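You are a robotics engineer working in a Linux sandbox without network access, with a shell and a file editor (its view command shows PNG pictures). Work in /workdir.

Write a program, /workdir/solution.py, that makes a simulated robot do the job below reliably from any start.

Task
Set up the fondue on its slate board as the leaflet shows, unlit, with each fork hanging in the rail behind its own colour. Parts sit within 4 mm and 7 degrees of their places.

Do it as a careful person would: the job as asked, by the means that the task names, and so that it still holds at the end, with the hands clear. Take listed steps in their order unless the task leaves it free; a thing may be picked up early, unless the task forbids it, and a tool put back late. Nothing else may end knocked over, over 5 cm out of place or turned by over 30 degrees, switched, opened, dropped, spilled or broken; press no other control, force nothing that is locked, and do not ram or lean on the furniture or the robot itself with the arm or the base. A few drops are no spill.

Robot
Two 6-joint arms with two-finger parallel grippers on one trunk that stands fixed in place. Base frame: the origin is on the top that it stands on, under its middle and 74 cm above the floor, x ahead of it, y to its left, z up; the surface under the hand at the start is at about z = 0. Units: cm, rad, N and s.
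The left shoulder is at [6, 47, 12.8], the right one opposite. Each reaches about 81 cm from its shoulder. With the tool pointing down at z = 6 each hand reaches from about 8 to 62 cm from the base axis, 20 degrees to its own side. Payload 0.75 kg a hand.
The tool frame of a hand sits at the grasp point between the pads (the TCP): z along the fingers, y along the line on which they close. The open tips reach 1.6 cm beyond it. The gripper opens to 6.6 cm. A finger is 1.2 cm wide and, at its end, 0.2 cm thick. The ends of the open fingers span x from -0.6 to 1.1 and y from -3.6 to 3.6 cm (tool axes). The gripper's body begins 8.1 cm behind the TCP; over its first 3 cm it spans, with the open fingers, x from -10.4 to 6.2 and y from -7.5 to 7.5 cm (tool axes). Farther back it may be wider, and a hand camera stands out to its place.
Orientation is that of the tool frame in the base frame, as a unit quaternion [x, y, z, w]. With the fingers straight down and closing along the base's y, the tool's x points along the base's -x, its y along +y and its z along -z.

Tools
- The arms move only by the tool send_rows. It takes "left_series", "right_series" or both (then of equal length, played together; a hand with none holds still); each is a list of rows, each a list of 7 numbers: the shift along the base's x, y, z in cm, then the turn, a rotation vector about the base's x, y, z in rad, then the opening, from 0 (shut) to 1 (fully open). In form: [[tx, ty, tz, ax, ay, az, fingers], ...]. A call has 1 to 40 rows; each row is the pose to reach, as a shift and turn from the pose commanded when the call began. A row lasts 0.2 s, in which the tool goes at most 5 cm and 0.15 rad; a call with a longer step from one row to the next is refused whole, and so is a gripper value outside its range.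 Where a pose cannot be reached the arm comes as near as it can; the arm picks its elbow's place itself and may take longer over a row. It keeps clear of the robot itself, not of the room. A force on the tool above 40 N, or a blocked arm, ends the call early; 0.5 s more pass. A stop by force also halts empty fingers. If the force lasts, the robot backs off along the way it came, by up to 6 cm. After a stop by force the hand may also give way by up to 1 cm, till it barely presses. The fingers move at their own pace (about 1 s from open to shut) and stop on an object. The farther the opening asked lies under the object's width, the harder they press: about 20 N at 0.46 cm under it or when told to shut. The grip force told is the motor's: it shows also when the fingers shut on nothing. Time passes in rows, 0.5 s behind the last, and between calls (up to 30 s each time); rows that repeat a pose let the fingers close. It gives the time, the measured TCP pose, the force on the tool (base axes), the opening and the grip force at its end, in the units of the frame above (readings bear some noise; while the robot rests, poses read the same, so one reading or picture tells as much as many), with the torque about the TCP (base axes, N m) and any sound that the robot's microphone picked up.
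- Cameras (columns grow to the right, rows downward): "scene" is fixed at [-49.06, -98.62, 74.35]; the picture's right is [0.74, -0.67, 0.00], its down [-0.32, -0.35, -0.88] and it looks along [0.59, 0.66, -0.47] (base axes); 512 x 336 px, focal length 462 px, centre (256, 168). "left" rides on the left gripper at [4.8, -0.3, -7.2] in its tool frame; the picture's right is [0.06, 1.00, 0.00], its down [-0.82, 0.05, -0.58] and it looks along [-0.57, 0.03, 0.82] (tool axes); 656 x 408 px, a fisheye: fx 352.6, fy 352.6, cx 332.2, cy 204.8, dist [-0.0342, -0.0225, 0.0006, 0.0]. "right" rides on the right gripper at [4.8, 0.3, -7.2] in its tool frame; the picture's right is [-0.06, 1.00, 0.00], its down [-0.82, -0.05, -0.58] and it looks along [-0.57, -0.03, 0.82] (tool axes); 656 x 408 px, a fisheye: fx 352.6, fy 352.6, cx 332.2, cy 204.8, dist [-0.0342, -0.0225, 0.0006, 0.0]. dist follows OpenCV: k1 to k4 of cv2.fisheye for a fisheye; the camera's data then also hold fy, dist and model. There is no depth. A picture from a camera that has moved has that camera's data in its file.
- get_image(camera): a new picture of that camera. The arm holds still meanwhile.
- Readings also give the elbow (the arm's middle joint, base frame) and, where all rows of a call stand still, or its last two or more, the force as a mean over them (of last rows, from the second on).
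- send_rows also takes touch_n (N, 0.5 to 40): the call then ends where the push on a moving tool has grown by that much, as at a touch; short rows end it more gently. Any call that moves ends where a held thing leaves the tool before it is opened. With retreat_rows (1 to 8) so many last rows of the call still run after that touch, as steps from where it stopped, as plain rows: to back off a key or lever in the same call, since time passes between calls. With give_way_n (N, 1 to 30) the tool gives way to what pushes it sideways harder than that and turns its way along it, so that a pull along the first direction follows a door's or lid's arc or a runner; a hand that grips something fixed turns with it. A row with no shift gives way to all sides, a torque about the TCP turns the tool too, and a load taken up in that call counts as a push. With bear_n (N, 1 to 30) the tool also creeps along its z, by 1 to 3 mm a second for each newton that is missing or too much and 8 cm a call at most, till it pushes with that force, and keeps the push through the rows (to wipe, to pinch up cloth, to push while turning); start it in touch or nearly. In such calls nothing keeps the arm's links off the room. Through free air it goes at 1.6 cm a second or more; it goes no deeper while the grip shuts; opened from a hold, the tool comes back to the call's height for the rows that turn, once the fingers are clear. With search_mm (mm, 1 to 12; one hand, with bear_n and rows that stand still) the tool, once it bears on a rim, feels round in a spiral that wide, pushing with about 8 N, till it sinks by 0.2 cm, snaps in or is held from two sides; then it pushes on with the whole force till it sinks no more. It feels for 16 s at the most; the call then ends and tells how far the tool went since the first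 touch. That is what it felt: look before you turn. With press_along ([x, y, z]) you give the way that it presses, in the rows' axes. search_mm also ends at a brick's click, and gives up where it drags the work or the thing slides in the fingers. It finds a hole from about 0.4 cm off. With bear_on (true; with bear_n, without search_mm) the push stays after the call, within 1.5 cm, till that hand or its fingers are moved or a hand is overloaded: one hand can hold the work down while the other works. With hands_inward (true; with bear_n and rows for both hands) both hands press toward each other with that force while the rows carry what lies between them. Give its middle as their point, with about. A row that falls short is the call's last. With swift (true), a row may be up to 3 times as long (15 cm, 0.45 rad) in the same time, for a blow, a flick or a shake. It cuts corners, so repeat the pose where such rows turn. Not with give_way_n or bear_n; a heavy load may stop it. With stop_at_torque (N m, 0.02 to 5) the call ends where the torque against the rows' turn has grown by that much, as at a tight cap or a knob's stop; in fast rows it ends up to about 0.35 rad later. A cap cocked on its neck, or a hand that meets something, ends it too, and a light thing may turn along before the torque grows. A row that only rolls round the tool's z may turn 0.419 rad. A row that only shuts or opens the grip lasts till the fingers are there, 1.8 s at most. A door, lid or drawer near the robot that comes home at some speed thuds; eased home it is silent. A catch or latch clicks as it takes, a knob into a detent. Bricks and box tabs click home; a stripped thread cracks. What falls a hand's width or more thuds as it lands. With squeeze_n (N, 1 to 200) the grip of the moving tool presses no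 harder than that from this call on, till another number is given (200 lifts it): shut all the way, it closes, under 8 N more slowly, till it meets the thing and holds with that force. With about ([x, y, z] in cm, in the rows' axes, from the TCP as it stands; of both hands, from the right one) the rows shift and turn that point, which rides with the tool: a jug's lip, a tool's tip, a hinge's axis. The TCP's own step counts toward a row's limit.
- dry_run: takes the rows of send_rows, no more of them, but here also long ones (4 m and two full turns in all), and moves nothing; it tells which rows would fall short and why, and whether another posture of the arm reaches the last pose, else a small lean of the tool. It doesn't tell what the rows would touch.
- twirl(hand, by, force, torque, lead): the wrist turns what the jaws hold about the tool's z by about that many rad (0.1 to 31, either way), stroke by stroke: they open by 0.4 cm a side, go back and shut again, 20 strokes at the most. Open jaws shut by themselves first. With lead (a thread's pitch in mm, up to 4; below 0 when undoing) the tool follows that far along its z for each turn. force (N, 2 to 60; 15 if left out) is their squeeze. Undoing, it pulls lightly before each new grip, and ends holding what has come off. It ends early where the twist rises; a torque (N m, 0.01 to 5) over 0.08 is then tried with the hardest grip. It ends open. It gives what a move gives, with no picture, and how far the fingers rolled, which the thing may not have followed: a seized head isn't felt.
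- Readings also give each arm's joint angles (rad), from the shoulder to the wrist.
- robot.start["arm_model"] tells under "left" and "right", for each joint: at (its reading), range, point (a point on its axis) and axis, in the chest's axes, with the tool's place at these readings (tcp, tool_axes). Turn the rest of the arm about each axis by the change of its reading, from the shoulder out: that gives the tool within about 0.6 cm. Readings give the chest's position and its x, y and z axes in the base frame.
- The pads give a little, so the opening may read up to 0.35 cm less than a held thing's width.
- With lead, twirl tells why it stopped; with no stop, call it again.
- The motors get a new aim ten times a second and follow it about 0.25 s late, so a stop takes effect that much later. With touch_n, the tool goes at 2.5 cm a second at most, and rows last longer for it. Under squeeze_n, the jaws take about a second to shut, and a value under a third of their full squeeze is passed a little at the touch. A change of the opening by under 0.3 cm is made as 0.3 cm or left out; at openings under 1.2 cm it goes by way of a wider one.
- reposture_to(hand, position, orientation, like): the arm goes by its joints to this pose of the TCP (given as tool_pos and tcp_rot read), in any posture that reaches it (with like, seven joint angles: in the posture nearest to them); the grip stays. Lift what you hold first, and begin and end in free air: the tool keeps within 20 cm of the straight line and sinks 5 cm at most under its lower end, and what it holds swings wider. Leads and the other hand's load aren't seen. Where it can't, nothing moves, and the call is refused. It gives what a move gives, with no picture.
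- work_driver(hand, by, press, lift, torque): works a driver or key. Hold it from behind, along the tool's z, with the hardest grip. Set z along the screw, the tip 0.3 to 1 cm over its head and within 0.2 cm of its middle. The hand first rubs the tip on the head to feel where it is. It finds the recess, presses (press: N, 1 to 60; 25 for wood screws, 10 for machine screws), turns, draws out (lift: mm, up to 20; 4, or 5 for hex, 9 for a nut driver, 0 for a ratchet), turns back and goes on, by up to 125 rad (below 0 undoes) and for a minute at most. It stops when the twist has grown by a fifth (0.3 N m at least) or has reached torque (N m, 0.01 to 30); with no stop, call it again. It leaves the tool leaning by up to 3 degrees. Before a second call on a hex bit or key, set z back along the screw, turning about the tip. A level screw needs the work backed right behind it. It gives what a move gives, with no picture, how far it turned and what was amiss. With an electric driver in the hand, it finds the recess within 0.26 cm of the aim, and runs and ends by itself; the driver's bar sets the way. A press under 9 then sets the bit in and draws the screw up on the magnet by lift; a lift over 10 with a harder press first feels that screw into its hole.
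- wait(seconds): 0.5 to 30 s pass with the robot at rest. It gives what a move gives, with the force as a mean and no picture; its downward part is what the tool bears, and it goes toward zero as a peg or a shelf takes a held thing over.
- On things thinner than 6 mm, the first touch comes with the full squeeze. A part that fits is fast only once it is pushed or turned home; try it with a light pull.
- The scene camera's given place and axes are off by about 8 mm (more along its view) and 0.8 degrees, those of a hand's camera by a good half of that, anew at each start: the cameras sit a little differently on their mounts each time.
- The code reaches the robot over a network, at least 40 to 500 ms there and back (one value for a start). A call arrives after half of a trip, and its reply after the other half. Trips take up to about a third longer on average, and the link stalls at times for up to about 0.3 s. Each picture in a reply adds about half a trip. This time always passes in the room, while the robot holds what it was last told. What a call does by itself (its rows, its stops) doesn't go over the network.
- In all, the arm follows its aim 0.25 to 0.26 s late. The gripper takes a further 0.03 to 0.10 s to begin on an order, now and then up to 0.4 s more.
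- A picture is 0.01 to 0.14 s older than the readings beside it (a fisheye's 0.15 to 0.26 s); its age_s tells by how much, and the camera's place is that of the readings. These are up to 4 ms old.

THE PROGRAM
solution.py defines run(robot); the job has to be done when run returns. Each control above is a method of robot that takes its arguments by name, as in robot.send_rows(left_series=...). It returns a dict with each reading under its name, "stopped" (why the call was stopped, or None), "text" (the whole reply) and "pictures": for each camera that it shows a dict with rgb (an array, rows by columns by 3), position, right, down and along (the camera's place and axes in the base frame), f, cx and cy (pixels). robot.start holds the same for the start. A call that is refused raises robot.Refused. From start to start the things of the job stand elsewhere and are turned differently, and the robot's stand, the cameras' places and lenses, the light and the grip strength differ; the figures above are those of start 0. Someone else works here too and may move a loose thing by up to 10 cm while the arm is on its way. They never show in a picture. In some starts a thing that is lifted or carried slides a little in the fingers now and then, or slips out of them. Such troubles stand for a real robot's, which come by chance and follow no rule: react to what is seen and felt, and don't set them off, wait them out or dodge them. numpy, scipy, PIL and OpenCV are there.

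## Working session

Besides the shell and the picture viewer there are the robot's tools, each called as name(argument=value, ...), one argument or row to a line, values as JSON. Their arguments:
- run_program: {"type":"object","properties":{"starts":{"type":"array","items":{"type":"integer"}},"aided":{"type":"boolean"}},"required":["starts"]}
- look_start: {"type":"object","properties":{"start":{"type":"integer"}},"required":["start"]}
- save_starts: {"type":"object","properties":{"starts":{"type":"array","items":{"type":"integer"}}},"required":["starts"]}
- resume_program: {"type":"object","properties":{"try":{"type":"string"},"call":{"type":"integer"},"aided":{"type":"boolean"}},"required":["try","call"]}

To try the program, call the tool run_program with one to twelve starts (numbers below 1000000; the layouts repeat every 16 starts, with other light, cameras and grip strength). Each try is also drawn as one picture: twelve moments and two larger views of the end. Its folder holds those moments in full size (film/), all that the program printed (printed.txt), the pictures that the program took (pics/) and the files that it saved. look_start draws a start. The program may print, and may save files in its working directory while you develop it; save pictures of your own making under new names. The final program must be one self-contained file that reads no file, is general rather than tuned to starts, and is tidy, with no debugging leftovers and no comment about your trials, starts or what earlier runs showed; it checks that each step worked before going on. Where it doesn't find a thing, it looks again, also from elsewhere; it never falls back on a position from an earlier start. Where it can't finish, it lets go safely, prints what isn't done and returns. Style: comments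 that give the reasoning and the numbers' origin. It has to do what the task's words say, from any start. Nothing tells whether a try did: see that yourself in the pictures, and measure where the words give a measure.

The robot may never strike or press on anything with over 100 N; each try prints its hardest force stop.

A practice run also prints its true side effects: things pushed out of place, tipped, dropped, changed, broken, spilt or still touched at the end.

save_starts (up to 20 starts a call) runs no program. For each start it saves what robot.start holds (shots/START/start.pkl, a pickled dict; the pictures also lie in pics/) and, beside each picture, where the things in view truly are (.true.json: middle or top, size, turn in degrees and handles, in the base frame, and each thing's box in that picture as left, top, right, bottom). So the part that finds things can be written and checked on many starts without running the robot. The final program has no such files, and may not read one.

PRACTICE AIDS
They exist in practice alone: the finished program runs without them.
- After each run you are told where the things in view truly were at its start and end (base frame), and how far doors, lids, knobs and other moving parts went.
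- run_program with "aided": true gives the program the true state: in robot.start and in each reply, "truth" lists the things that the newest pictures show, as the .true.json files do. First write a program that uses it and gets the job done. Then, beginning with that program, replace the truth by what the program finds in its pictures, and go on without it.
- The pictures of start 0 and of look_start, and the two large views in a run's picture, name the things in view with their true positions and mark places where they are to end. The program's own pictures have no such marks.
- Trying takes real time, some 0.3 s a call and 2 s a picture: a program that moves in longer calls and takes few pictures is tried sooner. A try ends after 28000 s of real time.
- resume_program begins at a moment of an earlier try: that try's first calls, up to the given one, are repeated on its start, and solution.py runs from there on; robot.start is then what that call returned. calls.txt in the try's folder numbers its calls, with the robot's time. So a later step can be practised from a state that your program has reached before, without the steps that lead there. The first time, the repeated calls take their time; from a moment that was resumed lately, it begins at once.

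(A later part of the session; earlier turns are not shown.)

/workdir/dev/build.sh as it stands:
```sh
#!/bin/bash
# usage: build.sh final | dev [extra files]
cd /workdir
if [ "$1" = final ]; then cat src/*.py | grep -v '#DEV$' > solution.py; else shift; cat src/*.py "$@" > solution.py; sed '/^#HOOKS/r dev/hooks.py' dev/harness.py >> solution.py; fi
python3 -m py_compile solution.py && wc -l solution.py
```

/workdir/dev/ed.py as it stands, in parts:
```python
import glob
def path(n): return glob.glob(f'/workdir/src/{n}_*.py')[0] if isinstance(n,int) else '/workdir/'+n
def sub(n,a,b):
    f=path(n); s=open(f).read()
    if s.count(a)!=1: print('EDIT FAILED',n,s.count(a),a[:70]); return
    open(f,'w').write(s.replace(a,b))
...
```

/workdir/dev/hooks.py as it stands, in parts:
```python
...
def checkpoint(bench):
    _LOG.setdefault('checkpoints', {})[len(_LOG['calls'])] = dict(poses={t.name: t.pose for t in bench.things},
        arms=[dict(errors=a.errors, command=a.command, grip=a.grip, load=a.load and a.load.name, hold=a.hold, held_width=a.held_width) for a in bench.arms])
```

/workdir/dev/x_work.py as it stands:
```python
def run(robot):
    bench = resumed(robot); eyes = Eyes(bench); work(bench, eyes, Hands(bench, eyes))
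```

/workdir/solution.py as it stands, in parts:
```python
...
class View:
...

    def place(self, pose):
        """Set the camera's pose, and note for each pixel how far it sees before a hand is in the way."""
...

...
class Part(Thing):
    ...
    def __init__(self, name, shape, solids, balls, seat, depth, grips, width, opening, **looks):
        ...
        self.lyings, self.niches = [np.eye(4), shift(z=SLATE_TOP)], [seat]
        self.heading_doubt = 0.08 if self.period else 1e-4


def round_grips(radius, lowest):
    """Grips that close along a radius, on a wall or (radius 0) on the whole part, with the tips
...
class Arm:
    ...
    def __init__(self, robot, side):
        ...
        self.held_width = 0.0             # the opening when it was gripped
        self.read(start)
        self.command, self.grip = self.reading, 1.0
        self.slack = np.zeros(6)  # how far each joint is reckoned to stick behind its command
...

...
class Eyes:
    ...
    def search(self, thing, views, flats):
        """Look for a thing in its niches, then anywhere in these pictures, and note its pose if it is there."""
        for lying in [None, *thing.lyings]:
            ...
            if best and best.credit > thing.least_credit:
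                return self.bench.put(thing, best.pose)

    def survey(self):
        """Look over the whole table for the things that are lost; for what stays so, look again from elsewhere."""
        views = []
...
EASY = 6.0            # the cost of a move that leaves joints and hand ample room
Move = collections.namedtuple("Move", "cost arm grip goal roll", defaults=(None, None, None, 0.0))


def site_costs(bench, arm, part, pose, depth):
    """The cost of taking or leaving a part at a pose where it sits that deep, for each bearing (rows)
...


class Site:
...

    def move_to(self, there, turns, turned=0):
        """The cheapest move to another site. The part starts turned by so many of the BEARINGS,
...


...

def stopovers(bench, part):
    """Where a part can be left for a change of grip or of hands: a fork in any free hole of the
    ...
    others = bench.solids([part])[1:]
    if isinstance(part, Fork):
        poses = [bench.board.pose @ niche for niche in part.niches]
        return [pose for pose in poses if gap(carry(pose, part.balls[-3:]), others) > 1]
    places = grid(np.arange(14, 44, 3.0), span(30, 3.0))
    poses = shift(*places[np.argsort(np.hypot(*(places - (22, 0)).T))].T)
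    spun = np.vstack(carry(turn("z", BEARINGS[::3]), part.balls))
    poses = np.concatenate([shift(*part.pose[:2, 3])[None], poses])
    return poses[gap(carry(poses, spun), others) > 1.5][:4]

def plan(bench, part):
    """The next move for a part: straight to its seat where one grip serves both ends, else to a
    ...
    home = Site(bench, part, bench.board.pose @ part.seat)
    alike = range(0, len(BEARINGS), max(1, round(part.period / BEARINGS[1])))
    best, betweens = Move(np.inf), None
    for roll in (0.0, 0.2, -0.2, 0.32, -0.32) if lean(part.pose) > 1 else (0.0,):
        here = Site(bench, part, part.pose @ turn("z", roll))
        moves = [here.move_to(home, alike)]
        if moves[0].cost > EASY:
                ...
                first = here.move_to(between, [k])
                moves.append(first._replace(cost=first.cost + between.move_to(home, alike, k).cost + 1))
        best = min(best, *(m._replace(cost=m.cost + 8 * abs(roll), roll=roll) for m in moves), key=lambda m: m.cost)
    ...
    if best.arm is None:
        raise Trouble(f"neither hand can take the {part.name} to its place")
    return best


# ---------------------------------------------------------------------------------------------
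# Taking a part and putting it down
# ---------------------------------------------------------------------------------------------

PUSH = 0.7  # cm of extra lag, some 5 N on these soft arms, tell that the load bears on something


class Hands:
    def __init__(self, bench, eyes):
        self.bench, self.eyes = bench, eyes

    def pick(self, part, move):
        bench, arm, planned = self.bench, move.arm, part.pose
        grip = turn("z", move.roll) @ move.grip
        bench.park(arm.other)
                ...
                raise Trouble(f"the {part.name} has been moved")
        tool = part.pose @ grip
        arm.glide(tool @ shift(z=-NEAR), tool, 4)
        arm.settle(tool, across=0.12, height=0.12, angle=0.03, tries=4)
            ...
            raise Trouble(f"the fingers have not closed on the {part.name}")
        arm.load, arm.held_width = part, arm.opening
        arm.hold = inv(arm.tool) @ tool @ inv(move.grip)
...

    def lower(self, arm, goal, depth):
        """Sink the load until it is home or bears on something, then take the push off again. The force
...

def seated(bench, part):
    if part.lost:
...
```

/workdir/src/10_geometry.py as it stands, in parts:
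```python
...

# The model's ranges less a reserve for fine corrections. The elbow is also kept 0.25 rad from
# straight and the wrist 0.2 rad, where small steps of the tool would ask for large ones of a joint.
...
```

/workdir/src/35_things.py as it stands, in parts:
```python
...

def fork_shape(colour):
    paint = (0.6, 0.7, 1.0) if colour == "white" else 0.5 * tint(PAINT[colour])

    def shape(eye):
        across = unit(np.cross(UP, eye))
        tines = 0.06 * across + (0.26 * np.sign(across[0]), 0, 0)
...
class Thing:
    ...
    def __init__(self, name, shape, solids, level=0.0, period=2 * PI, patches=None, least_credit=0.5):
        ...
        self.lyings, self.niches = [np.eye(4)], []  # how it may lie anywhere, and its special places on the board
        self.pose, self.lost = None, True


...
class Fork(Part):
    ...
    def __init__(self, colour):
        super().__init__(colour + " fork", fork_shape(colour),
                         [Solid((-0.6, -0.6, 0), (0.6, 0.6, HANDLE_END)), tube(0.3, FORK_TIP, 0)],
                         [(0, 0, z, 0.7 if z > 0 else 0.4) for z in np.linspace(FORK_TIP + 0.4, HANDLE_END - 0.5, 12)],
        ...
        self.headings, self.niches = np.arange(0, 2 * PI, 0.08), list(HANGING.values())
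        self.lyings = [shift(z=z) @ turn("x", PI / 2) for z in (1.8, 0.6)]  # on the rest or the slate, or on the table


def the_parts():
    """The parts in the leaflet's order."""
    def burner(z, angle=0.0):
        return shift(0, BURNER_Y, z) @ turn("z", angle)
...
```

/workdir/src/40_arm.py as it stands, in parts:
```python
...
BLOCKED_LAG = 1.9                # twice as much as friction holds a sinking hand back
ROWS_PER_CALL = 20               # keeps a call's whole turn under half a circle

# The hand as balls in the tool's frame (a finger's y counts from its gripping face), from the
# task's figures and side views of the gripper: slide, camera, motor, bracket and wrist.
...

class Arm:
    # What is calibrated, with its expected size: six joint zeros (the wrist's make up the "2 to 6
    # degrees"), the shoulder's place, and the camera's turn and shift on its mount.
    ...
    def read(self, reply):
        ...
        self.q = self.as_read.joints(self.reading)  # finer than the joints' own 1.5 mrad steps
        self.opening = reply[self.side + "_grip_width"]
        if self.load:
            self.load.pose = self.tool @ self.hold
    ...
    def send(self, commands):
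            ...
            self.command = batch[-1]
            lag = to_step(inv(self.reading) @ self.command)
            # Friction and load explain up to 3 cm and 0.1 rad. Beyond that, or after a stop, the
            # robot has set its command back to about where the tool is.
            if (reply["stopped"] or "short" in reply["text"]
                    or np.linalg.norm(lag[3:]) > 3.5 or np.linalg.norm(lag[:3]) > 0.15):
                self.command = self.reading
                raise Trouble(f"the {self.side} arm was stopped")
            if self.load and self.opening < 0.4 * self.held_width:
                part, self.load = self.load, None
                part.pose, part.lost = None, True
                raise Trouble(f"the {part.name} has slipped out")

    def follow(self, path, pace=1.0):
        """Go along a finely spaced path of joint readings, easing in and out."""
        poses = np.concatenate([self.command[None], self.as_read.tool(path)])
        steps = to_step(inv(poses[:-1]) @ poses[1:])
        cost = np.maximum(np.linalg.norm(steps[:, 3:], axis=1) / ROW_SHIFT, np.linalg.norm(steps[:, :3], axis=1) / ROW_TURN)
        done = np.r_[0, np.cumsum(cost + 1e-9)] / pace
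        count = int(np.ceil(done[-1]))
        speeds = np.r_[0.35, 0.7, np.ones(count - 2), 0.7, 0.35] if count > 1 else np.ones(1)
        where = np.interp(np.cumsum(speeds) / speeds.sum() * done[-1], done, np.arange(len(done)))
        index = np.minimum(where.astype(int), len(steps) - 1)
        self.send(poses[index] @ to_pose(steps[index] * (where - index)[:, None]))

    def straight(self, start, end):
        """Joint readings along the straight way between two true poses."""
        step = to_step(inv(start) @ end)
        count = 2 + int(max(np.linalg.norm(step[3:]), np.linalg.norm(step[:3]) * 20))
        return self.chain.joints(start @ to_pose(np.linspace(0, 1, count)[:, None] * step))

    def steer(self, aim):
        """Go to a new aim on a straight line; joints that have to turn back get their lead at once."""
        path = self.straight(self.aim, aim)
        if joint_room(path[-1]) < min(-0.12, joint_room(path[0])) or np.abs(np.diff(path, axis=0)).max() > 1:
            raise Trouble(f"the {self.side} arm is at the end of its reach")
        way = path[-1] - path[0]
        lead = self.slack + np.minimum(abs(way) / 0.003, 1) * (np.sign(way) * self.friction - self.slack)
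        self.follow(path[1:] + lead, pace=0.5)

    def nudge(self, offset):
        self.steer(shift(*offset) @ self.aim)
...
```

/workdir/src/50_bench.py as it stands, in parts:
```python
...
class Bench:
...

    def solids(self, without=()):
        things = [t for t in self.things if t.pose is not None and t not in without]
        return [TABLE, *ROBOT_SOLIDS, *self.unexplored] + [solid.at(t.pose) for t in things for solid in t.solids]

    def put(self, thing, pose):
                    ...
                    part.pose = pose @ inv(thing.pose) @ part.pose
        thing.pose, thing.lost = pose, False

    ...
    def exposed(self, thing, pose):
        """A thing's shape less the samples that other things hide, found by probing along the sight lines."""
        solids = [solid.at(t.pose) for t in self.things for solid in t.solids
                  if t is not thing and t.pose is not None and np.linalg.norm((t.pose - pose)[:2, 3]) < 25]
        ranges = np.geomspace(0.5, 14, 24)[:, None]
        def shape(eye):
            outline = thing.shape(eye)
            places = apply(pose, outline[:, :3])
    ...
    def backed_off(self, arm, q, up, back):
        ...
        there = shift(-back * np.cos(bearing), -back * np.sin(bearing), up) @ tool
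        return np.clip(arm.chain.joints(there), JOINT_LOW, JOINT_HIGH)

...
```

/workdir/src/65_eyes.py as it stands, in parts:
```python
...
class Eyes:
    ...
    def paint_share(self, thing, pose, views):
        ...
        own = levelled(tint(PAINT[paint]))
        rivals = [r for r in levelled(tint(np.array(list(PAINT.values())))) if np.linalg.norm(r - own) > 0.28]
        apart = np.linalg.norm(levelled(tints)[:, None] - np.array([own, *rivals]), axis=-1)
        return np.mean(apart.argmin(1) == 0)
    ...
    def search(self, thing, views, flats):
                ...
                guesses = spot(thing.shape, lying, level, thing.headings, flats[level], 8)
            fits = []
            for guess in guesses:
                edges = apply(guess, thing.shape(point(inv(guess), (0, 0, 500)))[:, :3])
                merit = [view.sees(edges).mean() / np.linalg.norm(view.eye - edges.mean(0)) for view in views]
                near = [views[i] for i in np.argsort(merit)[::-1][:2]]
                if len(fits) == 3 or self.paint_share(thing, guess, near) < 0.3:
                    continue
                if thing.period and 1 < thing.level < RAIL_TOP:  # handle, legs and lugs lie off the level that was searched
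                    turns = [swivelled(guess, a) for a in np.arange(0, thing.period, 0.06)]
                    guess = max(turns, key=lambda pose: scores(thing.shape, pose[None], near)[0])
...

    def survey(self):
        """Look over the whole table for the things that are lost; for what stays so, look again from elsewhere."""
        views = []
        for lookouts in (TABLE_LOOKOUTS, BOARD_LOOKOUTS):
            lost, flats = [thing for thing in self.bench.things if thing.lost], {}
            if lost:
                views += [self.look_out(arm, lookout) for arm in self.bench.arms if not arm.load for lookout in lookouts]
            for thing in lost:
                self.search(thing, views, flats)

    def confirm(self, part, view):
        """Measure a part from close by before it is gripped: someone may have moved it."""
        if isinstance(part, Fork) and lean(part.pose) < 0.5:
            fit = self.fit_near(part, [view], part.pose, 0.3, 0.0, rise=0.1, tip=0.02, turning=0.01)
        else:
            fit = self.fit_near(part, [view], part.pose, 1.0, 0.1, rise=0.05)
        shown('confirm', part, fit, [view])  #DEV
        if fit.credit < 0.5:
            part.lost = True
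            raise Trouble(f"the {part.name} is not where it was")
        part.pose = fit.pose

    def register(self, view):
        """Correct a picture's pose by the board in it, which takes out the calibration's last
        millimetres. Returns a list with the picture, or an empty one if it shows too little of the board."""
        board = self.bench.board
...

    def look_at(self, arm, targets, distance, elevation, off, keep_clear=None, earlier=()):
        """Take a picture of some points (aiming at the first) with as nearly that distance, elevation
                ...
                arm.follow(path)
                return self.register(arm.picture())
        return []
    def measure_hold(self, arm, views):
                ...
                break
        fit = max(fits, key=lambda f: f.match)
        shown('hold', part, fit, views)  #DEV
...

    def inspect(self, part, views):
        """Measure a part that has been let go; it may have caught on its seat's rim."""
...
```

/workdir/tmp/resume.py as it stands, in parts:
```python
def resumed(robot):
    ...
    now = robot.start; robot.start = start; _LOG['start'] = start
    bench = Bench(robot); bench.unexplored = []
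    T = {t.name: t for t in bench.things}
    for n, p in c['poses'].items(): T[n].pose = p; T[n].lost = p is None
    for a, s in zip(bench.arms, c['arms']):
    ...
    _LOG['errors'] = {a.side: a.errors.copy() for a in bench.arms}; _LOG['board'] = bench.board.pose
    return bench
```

View /workdir/tmp/a.png

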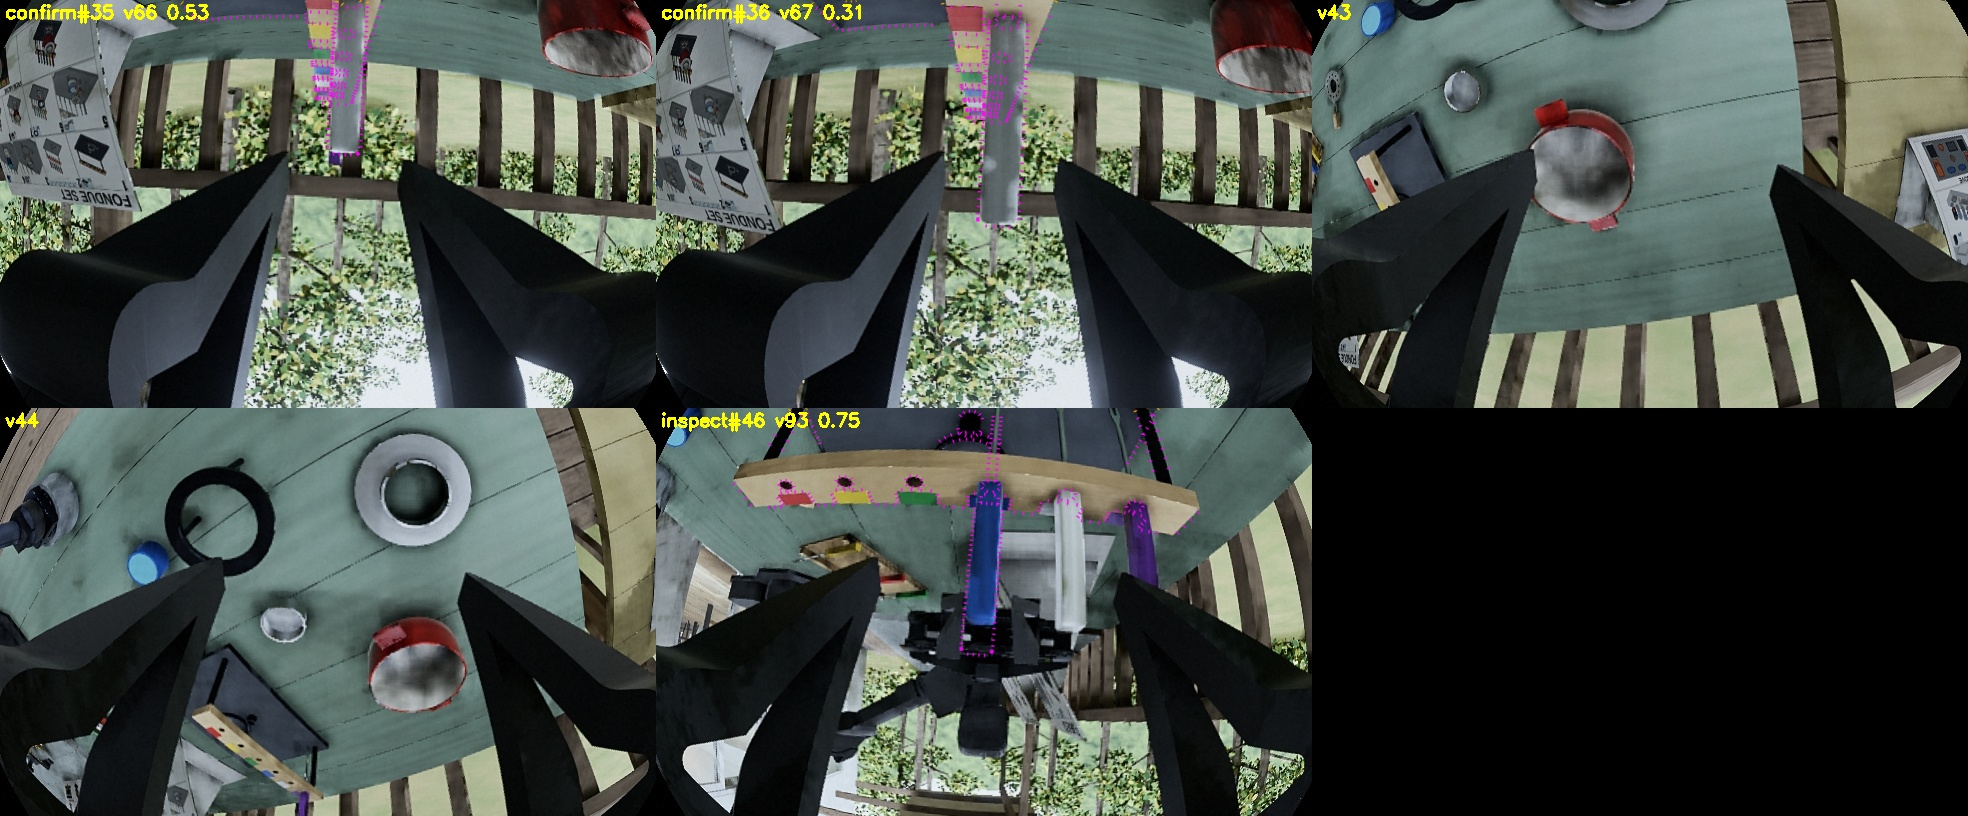

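```bash
cd /workdir && cat > tmp/e1.py <<'E'
exec(open('/workdir/dev/ed.py').read())
between(10,"# The model's ranges less","JOINT_HIGH",'''# The model's ranges less a reserve for fine corrections. The elbow is also kept 0.35 rad from
# straight and the wrist 0.2 rad, where small steps of the tool would ask for large ones of a joint.
JOINT_LOW = np.array([-2.9, -1.7, ELBOW_CRANK + 0.35, -2.9, 0.2, -2.9])
''')
sub(40,"ROWS_PER_CALL = 20               # keeps a call's whole turn under half a circle\n",
'''ROWS_PER_CALL = 20               # keeps a call's whole turn under half a circle
TRAVEL_REACH = 58.3              # shoulder to wrist; a long move may overshoot by 2 cm, and must not stretch the arm
''')
sub(40,'''class Arm:
''','''def rows_needed(poses):
    """The steps from each pose to the next, and the number of rows up to each pose."""
    steps = to_step(inv(poses[:-1]) @ poses[1:])
    rows = np.maximum(np.linalg.norm(steps[:, 3:], axis=1) / ROW_SHIFT, np.linalg.norm(steps[:, :3], axis=1) / ROW_TURN)
    return steps, np.r_[0, np.cumsum(rows + 1e-9)]


class Arm:
''')
sub(40,'''        self.opening = reply[self.side + "_grip_width"]
''','''        self.overstretched = reply[self.side + "_joint angles"][3] < ELBOW_CRANK + 0.05
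        self.opening = reply[self.side + "_grip_width"]
''')
between(40,"            lag = to_step(inv(self.reading) @ self.command)","    def straight(self",'''            lag = to_step(inv(self.reading) @ self.command)
            # Friction and load explain up to 3 cm and 0.1 rad. Beyond that, or after a stop, the
            # command no longer tells where the robot is heading, and the reading takes its place.
            stopped = (reply["stopped"] or "short" in reply["text"]
                       or np.linalg.norm(lag[3:]) > 3.5 or np.linalg.norm(lag[:3]) > 0.15)
            if stopped:
                self.command = self.reading
            if self.load and self.opening < 0.4 * self.held_width:
                part, self.load = self.load, None
                part.lost, part.fallen = True, True
                raise Trouble(f"the {part.name} has slipped out")
            if stopped:
                raise Trouble(f"the {self.side} arm was stopped")

    def play(self, poses, pace):
        """Go through finely spaced commands, easing in and out."""
        poses = np.concatenate([self.command[None], poses])
        steps, rows = rows_needed(poses)
        count = int(np.ceil(rows[-1] / pace))
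        speeds = np.r_[0.35, 0.7, np.ones(count - 2), 0.7, 0.35] if count > 1 else np.ones(1)
        where = np.interp(np.cumsum(speeds) / speeds.sum() * rows[-1], rows, np.arange(len(rows)))
        index = np.minimum(where.astype(int), len(steps) - 1)
        self.send(poses[index] @ to_pose(steps[index] * (where - index)[:, None]))

    def drawn_in(self, poses):
        wrists = point(poses, (0, 0, -HAND)) - self.as_read.shoulder
        excess = np.maximum(np.linalg.norm(wrists, axis=-1, keepdims=True) - TRAVEL_REACH, 0)
        return shift(*(-excess * unit(wrists)).T) @ poses

    def follow(self, path, pace=1.0):
        """Travel through free air along a path of joint readings. The robot takes each call's rows
        about 1.5 % amiss, so after each call the command is reckoned anew from the reading."""
        poses = self.drawn_in(self.as_read.tool(path))
        calls = np.ceil(rows_needed(poses)[1][-1] / pace / (ROWS_PER_CALL - 4))
        for piece in np.array_split(poses[1:], min(calls, len(poses) - 1)):
            self.play(piece, pace)
            self.command = self.as_read.tool(self.q + self.slack)

    def bend_elbow(self):
        """An elbow that has snapped through straight only comes back by its joints."""
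        goal = self.drawn_in(self.reading)
        try:
            self.read(self.robot.reposture_to(hand=self.side, position=goal[:3, 3].tolist(),
                                              orientation=Rotation.from_matrix(goal[:3, :3]).as_quat().tolist(),
                                              like=np.insert(self.as_read.joints(goal), 2, 0.0).tolist()))
        except self.robot.Refused as refusal:
            raise Trouble(f"a move was refused: {refusal}")
        self.command = self.reading

''')
sub(40,"self.follow(path[1:] + lead, pace=0.5)","self.play(self.as_read.tool(path[1:] + lead), pace=0.5)")

sub(30,'''def fork_shape(colour):
    paint = (0.6, 0.7, 1.0) if colour == "white" else 0.5 * tint(PAINT[colour])

''','''def fork_shape(paint):
''')
sub(35,'''        self.pose, self.lost = None, True
''','''        self.pose, self.lost, self.fallen = None, True, False  # once lost, the pose is where it was last

    def shape_at(self, pose):
        return self.shape
''')
sub(35,'''        super().__init__(colour + " fork", fork_shape(colour),
''','''        paint = (0.6, 0.7, 1.0) if colour == "white" else 0.5 * tint(PAINT[colour])
        self.colour = colour
        super().__init__(colour + " fork", fork_shape(paint),
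''')
sub(35,'''# on the rest or the slate, or on the table
''','''# on the rest or the slate, or on the table

    def shape_at(self, pose):
        """Off the table, a white handle may show darker or lighter than the room behind it."""
        return fork_shape(ANY) if self.colour == "white" and pose[2, 3] > 5 else self.shape
''')
sub(50,'''        things = [t for t in self.things if t.pose is not None and t not in without]
''','''        things = [t for t in self.standing() if t not in without]
''')
sub(50,'''    def solids(self''','''    def standing(self):
        return [thing for thing in self.things if thing.pose is not None and not thing.fallen]

    def solids(self''')
sub(50,"thing.pose, thing.lost = pose, False","thing.pose, thing.lost, thing.fallen = pose, False, False")
sub(50,'''        solids = [solid.at(t.pose) for t in self.things for solid in t.solids
                  if t is not thing and t.pose is not None and np.linalg.norm((t.pose - pose)[:2, 3]) < 25]''',
'''        solids = [solid.at(t.pose) for t in self.standing() for solid in t.solids
                  if t is not thing and np.linalg.norm((t.pose - pose)[:2, 3]) < 25]''')
sub(50,"outline = thing.shape(eye)","outline = thing.shape_at(pose)(eye)")

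sub(65,'''        rivals = [r for r in levelled(tint(np.array(list(PAINT.values())))) if np.linalg.norm(r - own) > 0.28]
''','''        names = COLOURS if isinstance(thing, Fork) and pose[2, 3] > RAIL_TOP else PAINT  # only forks stand on the rail
        rivals = [r for r in levelled(tint(np.array([PAINT[name] for name in names]))) if np.linalg.norm(r - own) > 0.28]
''')
between(65,"    def survey(self):","    def confirm(",'''    def survey(self):
        """Look for the things that are lost: closely where they were last, then over the whole table,
        then again from elsewhere."""
        bench, views = self.bench, []
        arms = [arm for arm in bench.arms if not arm.load]
        for lookouts in ((), TABLE_LOOKOUTS, BOARD_LOOKOUTS):
            lost, flats = [thing for thing in bench.things if thing.lost], {}
            if lost and lookouts:
                views += [self.look_out(arm, lookout) for arm in arms for lookout in lookouts]
            for thing in lost:
                if thing.pose is not None and not lookouts:
                    views += self.look_round(arms, thing.pose[:3, 3] * (1, 1, not thing.fallen) + 2 * UP)
                if views:
                    self.search(thing, views, flats)

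    def look_round(self, arms, place):
        """Two pictures of a place from above, by the nearer arm if it can."""
        views = []
        for arm in sorted(2 * list(arms), key=lambda arm: np.linalg.norm(arm.chain.shoulder - place)):
            if len(views) < 2:
                self.bench.park(arm.other)
                views += self.look_at(arm, [place], 27, 1.05, 0.4, earlier=views)
        return views

''')
between(65,"    def register(self","    def look_at(",'''    def register(self, views):
        """Correct the pictures' poses by the board in them, which takes out the calibration's last
        millimetres. Returns those that show enough of the board."""
        board, good = self.bench.board, []
        for view in views:
            fit = Fit(self.bench.exposed(board, board.pose), board.pose, [view], (0.005,) * 3 + (0.2,) * 3)
            if fit.count < 60 or fit.match < 0.7 or np.linalg.norm((fit.pose - board.pose)[:3, 3]) > 0.4: shown('register', board, fit, [view])  #DEV
            if fit.count < 60:
                continue
            if fit.match < 0.5 or np.linalg.norm((fit.pose - board.pose)[:2, 3]) > 0.7:
                board.lost = True
                raise Trouble("the board is not where it was")
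            view.place(board.pose @ inv(fit.pose) @ view.pose)
            good.append(view)
        return good

''')
sub(65,"return self.register(arm.picture())","return [arm.picture()]")
between(65,"        fits = []\n        for swing, slide","        fit = max(fits, key=lambda f: f.match)",'''        fits = []
        for swing, slide in ((0.06, 0.2), (0.4, 1.0)):
            steps = grid(span(swing / 3, 0.03), span(swing, 0.02), [0], span(slide, 0.2), [0], span(slide / 2, 0.2))
            start = best_of(shape, pinch @ to_pose(steps) @ inv(pinch) @ part.pose, views)
            start = best_of(shape, start @ shift(z=span(2.0, 0.1)), views)
            fits.append(Fit(shape, start, views, (0.05, 0.05, part.heading_doubt, 0.3, 0.3, 0.3)))
            if fits[-1].match > 0.65:
                break
''')
between(65,"    def inspect(self",None,'''    def inspect(self, part, views, goal):
        """Measure a part that has been let go: it may have sunk home, or caught on its seat's rim."""
        shape = self.bench.exposed(part, part.pose)
        start = best_of(shape, np.array([part.pose, shift(*goal[:3, 3]) @ turn("z", heading(part.pose @ inv(goal))) @ shift(*-goal[:3, 3]) @ goal]), views)
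        fit = Fit(shape, start, views, (0.03, 0.03, part.heading_doubt, 0.2, 0.2, 0.2))
        shown('inspect', part, fit, views)  #DEV
        part.pose, part.lost = fit.pose, fit.match < 0.45


''')
E
python3 tmp/e1.py; grep -rn "leaves the tool\|left the tool\|slip" runs/*/notes.txt runs/*/printed.txt runs/*/calls.txt 2>/dev/null | head -5 | cut -c1-250
```

```text
EDIT FAILED 30 0 def fork_shape(colour):
    paint = (0.6, 0.7, 1.0) if colour == "whit
```

```bash
cd /workdir && cat > tmp/e2.py <<'E'
exec(open('/workdir/dev/ed.py').read())
sub(35,'''def fork_shape(colour):
    paint = (0.6, 0.7, 1.0) if colour == "white" else 0.5 * tint(PAINT[colour])

''','''def fork_shape(paint):
''')
sub(35,'''# once lost, the pose is where it was last
''','''# once lost, the pose is where it was last
        self.vain_searches = 0
''')
sub(50,"thing.pose, thing.lost, thing.fallen = pose, False, False","thing.pose, thing.lost, thing.fallen, thing.vain_searches = pose, False, False, 0")
between(65,"        start = best_of(shape, np.array([part.pose, shift","        fit = Fit(shape, start, views, (0.03","        start = best_of(shape, shift(z=np.linspace(0, (goal - part.pose)[2, 3], 5)) @ part.pose, views)\n")
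between(65,"    def survey(self):","    def look_round(",'''    def survey(self):
        """Look for the things that are lost: closely where they were last, then over the whole table,
        then again from elsewhere. What three such searches do not find is given up."""
        views, arms = [], [arm for arm in self.bench.arms if not arm.load]
        lost = [thing for thing in self.bench.things if thing.lost and thing.vain_searches < 3]
        for lookouts in ((), TABLE_LOOKOUTS, BOARD_LOOKOUTS):
            if lost:
                views += [self.look_out(arm, lookout) for arm in arms for lookout in lookouts]
            for thing in lost:
                if thing.pose is not None and not lookouts:
                    views += self.look_round(arms, thing.pose[:3, 3] * (1, 1, not thing.fallen) + 2 * UP)
            flats = {}
            lost = [thing for thing in lost if not (views and self.search(thing, views, flats))]
        for thing in lost:
            thing.vain_searches += 1

''')
sub(65,'''                return self.bench.put(thing, best.pose)
''','''                self.bench.put(thing, best.pose)
                return True
        return False
''')
sub(65,"then anywhere in these pictures, and note its pose if it is there.","then anywhere in these pictures. Returns whether it was found.")

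between(70,"def site_costs(","    def move_to(",'''def hand_costs(bench, arm, part, tools, depth, own_solids=()):
    """The cost of taking or leaving a part that sits that deep, for each of a stack of tool poses.
    It grows as joints near their limits and as the hand nears other things."""
    stops = [tools, tools @ shift(z=-NEAR), tools @ shift(z=-FAR),
             shift(z=(depth + HOVER) / 2) @ tools, shift(z=depth + HOVER) @ tools]
    q = arm.chain.joints(np.stack(stops, 1))
    room = joint_room(q).min(1)
    usable = np.flatnonzero((room > 0) & (np.ptp(q, axis=1).max(1) < 1.5))
    costs = np.full(len(tools), np.inf)
    if len(usable):
        balls, others = arm.balls(q[usable], part.opening, loaded=False), bench.solids([part])
        slim = balls[0, 0, :, 3] < 1  # the fingers' ends, which have to go close to things
        tips, bulk = balls[:, :, slim], balls[:, :, ~slim]
        tips = np.minimum(gap(tips, others).min(1), gap(tips[:, :3], own_solids).min(1))
        bulk = np.minimum(gap(bulk, others).min(1), gap(bulk[:, :3], own_solids).min(1) + 1.5)
        cost = 0.25 / (room[usable] + 0.08) + 2 / np.clip(bulk, 0.6, 3) ** 2
        costs[usable] = np.where((tips > -0.25) & (bulk > 0.6), cost, np.inf)
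    return costs


class Site:
    """A place where a part is or may be left, with each arm's costs by bearing (rows) and grip (columns).
    After failures chance is mixed into them, so that the same move is not tried over and over."""

    def __init__(self, bench, part, pose):
        self.part, self.pose, self.costs = part, pose, {}
        tools = (pose @ turn("z", BEARINGS)[:, None] @ part.grips).reshape(-1, 4, 4)
        for arm in bench.arms:
            costs = hand_costs(bench, arm, part, tools, depth_at(bench, part, pose), [s.at(pose) for s in part.solids])
            costs += CHANCE.uniform(0, max(part.failures - 1, 0), len(costs))
            self.costs[arm] = costs.reshape(len(BEARINGS), -1) + part.grip_costs / 2

''')
sub(70,"Move = collections","CHANCE = np.random.default_rng(0)\nMove = collections")
between(70,"def stopovers(","def plan(",'''def free_spots(bench, part, lying=np.eye(4)):
    """Places on the table with room for a part however it is turned: where it is, or where both arms reach."""
    places = grid(np.arange(14, 44, 3.0), span(39, 3.0))
    spots = shift(*np.vstack([part.pose[:2, 3], places[np.argsort(np.hypot(*(places - (22, 0)).T))]]).T)
    spun = np.vstack(carry(turn("z", BEARINGS[::3]) @ lying, part.balls))
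    return spots[gap(carry(spots, spun), bench.solids([part])[1:]) > 1.5][:4]


def stopovers(bench, part):
    """Where a part can be left for a change of grip or of hands: a fork in any free hole of the
    rail, anything else on the table."""
    if not isinstance(part, Fork):
        return list(free_spots(bench, part))
    holes = [bench.board.pose @ niche for niche in part.niches]
    return [pose for pose in holes if gap(carry(pose, part.balls[-3:]), bench.solids([part])) > 1]


''')
sub(70,'''    alike = range(0, len(BEARINGS), max(1, round(part.period / BEARINGS[1])))
''','')
sub(70,"here.move_to(home, alike)","here.move_to(home, part.alike)")
sub(70,"between.move_to(home, alike, k)","between.move_to(home, part.alike, k)")
sub(35,'''        self.heading_doubt = 0.08 if self.period else 1e-4
''','''        self.heading_doubt = 0.08 if self.period else 1e-4
        self.alike = np.arange(0, len(BEARINGS), max(1, round(self.period / BEARINGS[1])))  # turns that change nothing
        self.failures = 0
''')
sub(70,'''to its place")
    return best
''','''to its place")
    return best


def destination(bench, arm, seat_too):
    """Where the load can be left as it now sits in the hand: in its seat, at a stopover, or else lying on the table."""
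    part, turns = arm.load, turn("z", BEARINGS)
    choices = [bench.board.pose @ part.seat @ turns[part.alike]] if seat_too else []
    choices += [pose @ turns for pose in stopovers(bench, part) if not np.allclose(pose, bench.board.pose @ part.seat)]
    if isinstance(part, Fork):
        lyings = (turns[:, None] @ part.lyings[-1] @ turns[::part.grip_step]).reshape(-1, 4, 4)
        choices += [spot @ lyings for spot in free_spots(bench, part, part.lyings[-1])]
    for poses in choices:
        costs = hand_costs(bench, arm, part, poses @ inv(arm.hold), depth_at(bench, part, poses[0]))
        if costs.min() < np.inf:
            return poses[costs.argmin()]
    raise Trouble(f"there is nowhere to leave the {part.name}")
''')

between(75,"        if isinstance(part, Fork):\n            targets","    def lower(",'''        if isinstance(part, Fork):
            targets = apply(goal, [(0, 0, z) for z in (2, 0.3, 6, 12)])
            views = eyes.look_at(arm.other, targets, 17, 0.55, 0.35, bulk)
            return eyes.register(views + eyes.look_at(arm.other, targets, 17, 0.55, 0.35, bulk, views))
        return eyes.register(eyes.look_at(arm.other, apply(goal, [(0, 0, depth + 1)]), 20, 0.6, 0.45, bulk) + [arm.picture()])

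''')
between(75,"    def place(self",None,'''    def insert(self, arm, goal, depth):
        """Measure the load just over its seat and lower it; if it catches on the rim, lift it and measure anew."""
        part = arm.load
        for _ in range(8):
            arm.settle(shift(z=depth + 1.2) @ goal @ part.nose, arm.hold @ part.nose, across=0.2, height=0.4, angle=0.03, tries=5)
            before = part.pose @ part.nose
            self.eyes.measure_hold(arm, self.watch(arm, goal, depth))
            surprise = np.linalg.norm((part.pose @ part.nose - before)[:3, 3])
            if surprise > 2.0:
                raise Trouble(f"the {part.name} has shifted in the fingers")
            if surprise > 0.8:
                continue
            arm.settle(shift(z=depth + 0.35) @ goal @ part.nose, arm.hold @ part.nose, across=0.05, height=0.15, tries=8)
            above = self.lower(arm, goal, depth)
            note('  lowered', above, part.pose[2, 3] - goal[2, 3], truly(part))  #DEV
            if above < min(0.5 * depth, 1.8):
                return
            arm.other.picture()  #DEV
            arm.glide(arm.tool, shift(z=max(depth - above, 0) + 1) @ arm.tool, 1 + int(max(depth - above, 0)))
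        raise Trouble(f"the {part.name} does not go in")

    def place(self, arm, goal):
        bench, eyes, part = self.bench, self.eyes, arm.load
        depth = depth_at(bench, part, goal)
        bench.park(arm.other)
        bench.travel(arm, arm.chain.joints(shift(z=depth + HOVER) @ goal @ inv(arm.hold)))
        if depth:
            self.insert(arm, goal, depth)
        else:
            arm.settle(shift(z=1.5) @ goal, arm.hold, across=0.3, height=0.4, angle=0.03, tries=5)
            self.lower(arm, goal, depth)
        arm.load, arm.way_out = None, FAR
        arm.set_opening(part.opening)
        drop = part.pose[2, 3] - goal[2, 3]
        if isinstance(part, Fork) and depth and drop > 0.3:
            # It had caught on its ferrule and may have turned as it slid home; a pinch squares it again.
            arm.settle(goal, arm.hold, across=0.1, tries=4)
            arm.set_opening(0.0)
            arm.set_opening(part.opening)
        self.withdraw(arm)
        views = [a.picture() for a in bench.arms]
        eyes.inspect(part, eyes.register(views) or views, goal)
        note('  placed', to_step(inv(goal) @ part.pose).round(2), truly(part))  #DEV

    def withdraw(self, arm):
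        """Get a hand out into the free: backward and open if it is empty, straight up with a load."""
        if arm.overstretched:
            arm.bend_elbow()
        tool, part, way_out, arm.way_out = arm.tool, arm.load, arm.way_out, 0.0
        if part:
            rises = shift(z=np.arange(part.depth + HOVER + 1))
            room = np.minimum(gap(carry(rises @ part.pose, part.balls), self.bench.solids([part])), HOVER - 1)
            arm.glide(tool, rises[room.argmax()] @ tool, room.argmax())
        elif arm.grip == 0 and not way_out:  # its load has slipped out, and may stand just below
            arm.glide(tool, shift(z=HOVER) @ tool, 2)
            arm.set_opening(FULL_OPENING)
        elif way_out:
            if arm.grip == 0:
                arm.set_opening(arm.opening + 2.0)
            arm.glide(tool, tool @ shift(z=-NEAR), 4)
            arm.glide(tool @ shift(z=-NEAR), tool @ shift(z=-FAR), 1)


''')
sub(75,'''        tool = part.pose @ grip
        arm.glide''','''        tool, arm.at_part = part.pose @ grip, True
        arm.glide''')
s=open(path(75)).read().replace("arm.load, arm.way_out = None, FAR","arm.load, arm.at_part = None, True").replace("way_out, arm.way_out = arm.tool, arm.load, arm.way_out, 0.0","at_part, arm.at_part = arm.tool, arm.load, arm.at_part, False").replace("way_out","at_part")
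open(path(75),'w').write(s)
sub(75,"arm.load, arm.held_width = part, arm.opening","arm.load, arm.held_width, arm.at_part = part, arm.opening, False")
sub(40,'''        self.read(start)
''','''        self.at_part = False              # whether its fingers stand round a part that it does not hold
        self.read(start)
''')
between(80,"def seated(",None,'''class Job:
    def __init__(self, robot):
        self.bench = Bench(robot)
        self.eyes = Eyes(self.bench)
        self.hands = Hands(self.bench, self.eyes)
        self.forks = [part for part in self.bench.parts if isinstance(part, Fork)]
        self.stack = [part for part in self.bench.parts if not isinstance(part, Fork)]

    def seated(self, part):
        """The task allows 4 mm and 7 degrees; a quarter of that is kept back for the error of measuring."""
        if part.lost or self.bench.holder(part):
            return False
        error = inv(self.bench.board.pose @ part.seat) @ part.pose
        turned = abs(wrap(heading(error), part.period)) if part.period else 0.0
        return np.linalg.norm(error[:2, 3]) < 0.3 and abs(error[2, 3]) < 0.35 and max(lean(error), turned) < 0.09

    def attempt(self, step, *args):
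        """Do a step and return whether it worked. If not, get the hands into the free."""
        try:
            step(*args)
            return True
        except Trouble as trouble:
            print(f"Setback: {trouble}.")
            note('TROUBLE', trouble)  #DEV
        if step != self.hands.withdraw:
            for arm in self.bench.arms:
                self.attempt(self.hands.withdraw, arm)
        return False

    def advance(self, part):
        """One move of a part toward its seat. What will not go in as it is held is left somewhere and gripped anew."""
        bench = self.bench
        checkpoint(bench)  #DEV
        self.eyes.survey()
        for thing in (bench.board, part):
            if thing.lost:
                raise Trouble(f"the {thing.name} is nowhere in sight")
        arm = bench.holder(part)
        if arm:
            self.hands.place(arm, destination(bench, arm, seat_too=part.failures % 2 == 1))
        elif not self.seated(part):
            move = plan(bench, part)
            note('MOVE', part.name, move.arm.side, move.cost, 'tilt', 180 - np.degrees(lean(move.grip)), move.roll, (inv(bench.board.pose) @ move.goal)[:3, 3])  #DEV
            self.hands.pick(part, move)
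            self.hands.place(move.arm, move.goal)

    def install(self, part):
        for _ in range(8):
            if self.seated(part):
                break
            part.failures += not self.attempt(self.advance, part)
        arm = self.bench.holder(part)
        if arm and not self.attempt(lambda: self.hands.place(arm, destination(self.bench, arm, seat_too=False))):
            self.attempt(self.hands.give_up, arm)
        return self.seated(part)

    def prepare(self):
        for step in (self.eyes.calibrate, self.eyes.survey):
            if not any(self.attempt(step) for _ in range(3)):
                return False
        self.bench.unexplored = []
        return True

    def set_up(self):
        """The forks go in from the far end of the rail on, so that none is in the way of the next.
        Each part of the stack needs the one below."""
        right_shoulder = self.bench.arms[1].chain.shoulder
        self.forks.sort(key=lambda fork: -np.linalg.norm(point(self.bench.board.pose, fork.seat[:3, 3]) - right_shoulder))
        for fork in 2 * self.forks:
            self.install(fork)
        all(self.install(part) for part in self.stack)

    def finish(self):
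        for arm in 2 * self.bench.arms:
            self.attempt(self.bench.park, arm)
        missing = [part.name for part in self.bench.parts if not self.seated(part)]
        print("Not in place: " + ", ".join(missing) + "." if missing else "The fondue is set up.")


def run(robot):
    job = Job(robot)
    if job.prepare():
        job.set_up()
    job.finish()
''')
sub(75,"    def withdraw(self",'''    def give_up(self, arm):
        """With no way left to a free place, rest the load on whatever is under it and let go."""
        part = arm.load
        if part:
            try:
                self.lower(arm, shift(z=-20) @ part.pose, 0.0)
            finally:
                arm.load, arm.at_part, part.lost = None, True, True
            self.withdraw(arm)

    def withdraw(self''')
s=open('/workdir/dev/hooks.py').read().replace("dict(poses={t.name: t.pose for t in bench.things},","dict(poses={t.name: t.pose for t in bench.things}, flags={t.name: (t.lost, t.fallen) for t in bench.things},")
open('/workdir/dev/hooks.py','w').write(s)
s=open('/workdir/dev/resume.py').read().replace("bench = Bench(robot); bench.unexplored = []","job = Job(robot); bench = job.bench; bench.unexplored = []").replace("T[n].lost = p is None","T[n].lost, T[n].fallen = c['flags'][n] if 'flags' in c else (p is None, False)").replace("    return bench\n","    return job\n")
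open('/workdir/dev/resume.py','w').write(s)
open('/workdir/dev/x_work.py','w').write('''def run(robot):
    job = resumed(robot)
    for a in job.bench.arms:
        if a.load: a.load.failures = 1; job.install(a.load)
    job.set_up(); job.finish()
''')
E
python3 tmp/e2.py; dev/build.sh dev; python3 -m pyflakes solution.py 2>/dev/null | head; cat dev/t_plan.py
```

```text
1927 solution.py
exec(open('dev/load.py').read())
def layout(s,jit=None):
    r=_R(); r.start=pickle.load(open(f'shots/{s}/start.pkl','rb')); b=Bench(r); b.unexplored=[]
    T={'leaflet':shift(66,-30)@turn('z',-PI/2)}
    for c in('scene','left','right'):
        for t in json.load(open(f'shots/{s}/pics/000_{c}.true.json'))['things']: T[t['name']]=shift(*t['centre'][:2])@turn('z',np.radians(t['yaw']))
    T['board']=T['fondue board']
    if jit is not None:
        T['board']=shift(*jit.uniform(-2,2,2))@T['board']@turn('z',jit.uniform(-.08,.08))
        for n in('flame regulator','pot stand','fondue pot'): T[n]=T[n]@turn('z',jit.uniform(0,7))
    T['flame regulator']=T['flame regulator']@shift(x=-2.65); T['leaflet']=T['leaflet']@shift(y=-9.65)
    for c,x in zip(('yellow','blue','purple','red','white','green'),np.arange(-10.5,11,4.2)): T[c+' fork']=T['fork rest']@shift(x,.2,1.8)@turn('z',PI)@turn('x',PI/2)
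    for t in b.things: t.pose=T[t.name]
    for a in b.arms: a.q=a.parked
    return b
if __name__=='__main__':
  for s in eval(sys.argv[1]):
    b=layout(s); t0=time.time(); out=[]
    forks=sorted(b.parts[:6],key=lambda f:-np.linalg.norm((b.board.pose@f.seat)[:3,3]-b.arms[1].chain.shoulder))
    for p in forks+b.parts[6:]:
        txt=p.name.split()[0 if isinstance(p,Fork) else -1][:4]+':'
        for i in range(3):
            try: m=plan(b,p)
            except Trouble: m=Move(0)
            if m.arm is None: txt+='NONE'; break
            p.pose=m.goal; loc=inv(b.board.pose)@m.goal
            txt+=f'{m.arm.side[0].upper()}{m.cost:.1f}t{180-np.degrees(lean(m.grip)):.0f}'+(f'r{m.roll}' if m.roll else '')
            e=inv(p.seat)@loc
            if np.linalg.norm(e[:3,3])<.1 and (not p.period or abs(wrap(heading(e),p.period))<.01): break
            txt+=f'>({loc[0,3]:.0f},{np.degrees(heading(loc)):.0f})'
        p.pose=b.board.pose@p.seat; out.append(txt)
    print(s,f'{time.time()-t0:.0f}s',*out)
```

```bash
cd /workdir && export OMP_NUM_THREADS=1; (python3 dev/t_plan.py "range(8)" > tmp/p0.txt & python3 dev/t_plan.py "range(8,16)" > tmp/p1.txt; wait); cat tmp/p0.txt tmp/p1.txt
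```

```text
0 6s red:R5.7t90>(2,180)L1.9t80 yell:R6.6t90>(2,180)L2.9t90 gree:R4.8t100 blue:R3.5t90 whit:R2.6t90 purp:R2.5t90 hold:L1.4t12 tin:L1.3t12 regu:R1.8t18 stan:L1.1t6 pot:L1.3t12 guar:L1.4t18
1 5s red:R5.8t90>(-2,180)L2.0t90 yell:R3.7t90 gree:R3.5t90 blue:R3.4t90 whit:R2.6t90 purp:R2.6t90 hold:R1.4t12 tin:R1.3t12 regu:L1.9t24 stan:L1.5t18 pot:L1.7t24 guar:L1.8t30
2 7s purp:R6.3t90>(-6,180)L2.7t70 whit:R6.0t90>(-6,180)L2.3t70 blue:R3.7t90 gree:R2.7t90 yell:R2.6t90 red:R2.7t90 hold:L3.7t6>(-28,-28)R1.6t18 tin:R1.6t24 regu:R1.7t24 stan:L2.9t30 pot:L3.0t36 guar:L2.8t42
3 8s red:R5.6t90>(2,180)L1.9t80 yell:R11.1t100r0.2 gree:R3.6t90 blue:R3.4t90 whit:R2.5t90 purp:R2.5t90 hold:L1.3t12 tin:L1.2t12 regu:R1.4t12 stan:L1.2t0 pot:L1.3t12 guar:L1.3t18
4 4s red:R2.7t90 yell:R3.3t90 gree:R3.3t90 blue:R3.4t90 whit:R2.6t90 purp:R2.7t90 hold:R1.3t12 tin:R1.6t24 regu:R1.3t12 stan:R1.8t30 pot:L2.5t36 guar:L2.7t42
5 7s red:R5.6t90>(6,180)L2.0t80 yell:R11.8t90r0.2>(6,180)L2.9t90 gree:R4.5t90 blue:R3.5t90 whit:R2.6t90 purp:R2.5t90 hold:L1.3t0 tin:L1.2t0 regu:L1.4t12 stan:L1.1t6 pot:L1.1t6 guar:L1.2t12
6 4s red:R5.8t100 yell:R3.6t90 gree:R3.4t90 blue:R3.4t90 whit:R2.6t90 purp:R2.6t90 hold:L1.5t18 tin:R1.2t12 regu:R1.4t12 stan:L1.4t18 pot:L1.6t18 guar:L1.8t24
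7 9s red:R5.7t90>(6,180)L2.0t80 yell:R6.6t90>(6,180)L2.9t90 gree:R6.6t90>(6,180)L2.8t90 blue:R3.6t90 whit:R2.7t90 purp:R2.5t90 hold:L1.2t12 tin:L1.2t0 regu:L1.3t12 stan:L1.1t6 pot:L1.1t6 guar:L1.2t12
8 6s purp:R6.8t90>(-10,180)L3.1t70 whit:R6.1t90>(-10,180)L2.4t70 blue:R5.6t100 gree:R2.9t90 yell:R2.7t90 red:R2.7t90 hold:L4.2t48 tin:R1.8t30 regu:R2.6t36 stan:R2.5t36 pot:L2.8t36 guar:L2.8t42
9 8s red:R5.8t90>(10,-105)L2.1t80 yell:R6.7t90>(6,180)L3.0t90 gree:R6.8t90>(6,180)L2.9t90 blue:R3.7t90 whit:R2.7t90 purp:R2.6t90 hold:L1.3t12 tin:L1.4t12 regu:L1.5t12 stan:L1.1t6 pot:L2.3t30 guar:L1.3t18
10 5s red:R5.8t90>(-2,180)L2.1t90 yell:R3.6t90 gree:R3.5t90 blue:R3.3t90 whit:R2.6t90 purp:R2.6t90 hold:R1.4t12 tin:R1.3t12 regu:R1.4t12 stan:L1.5t18 pot:L1.7t24 guar:L1.9t30
11 9s red:R5.6t90>(2,180)L1.9t80 yell:R6.5t90>(2,180)L2.8t90 gree:R3.7t90 blue:R3.4t90 whit:R2.6t90 purp:R2.5t90 hold:L1.3t12 tin:L1.3t12 regu:R1.6t12 stan:L1.1t6 pot:L1.2t6 guar:L1.4t18
12 4s red:R2.7t90 yell:R3.4t90 gree:R3.3t90 blue:R3.4t90 whit:R2.7t90 purp:R2.8t90 hold:R1.3t0 tin:R1.1t0 regu:R1.3t0 stan:R1.7t24 pot:L2.0t30 guar:L2.1t36
13 6s red:R5.9t90>(6,0)R2.3t70 yell:R5.8t90>(6,0)R2.2t60 gree:R5.0t70 blue:R3.6t80 whit:R2.6t90 purp:R2.6t90 hold:L1.7t18 tin:L1.6t24 regu:L2.7t24 stan:L1.5t18 pot:L1.9t24 guar:L1.9t30
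14 5s red:R5.8t90>(-2,180)L2.0t80 yell:R5.0t100 gree:R3.6t90 blue:R3.4t90 whit:R2.6t90 purp:R2.6t90 hold:R1.4t12 tin:R1.4t12 regu:R1.4t12 stan:L1.3t12 pot:L1.5t18 guar:L1.6t24
15 5s red:R4.4t70 yell:R3.3t90 gree:R3.4t90 blue:R3.4t90 whit:R2.7t90 purp:R2.8t90 hold:L1.4t12 tin:L1.3t12 regu:R3.8t0>(27,-87)L1.4t12 stan:L1.2t6 pot:L1.3t12 guar:L1.5t18
```

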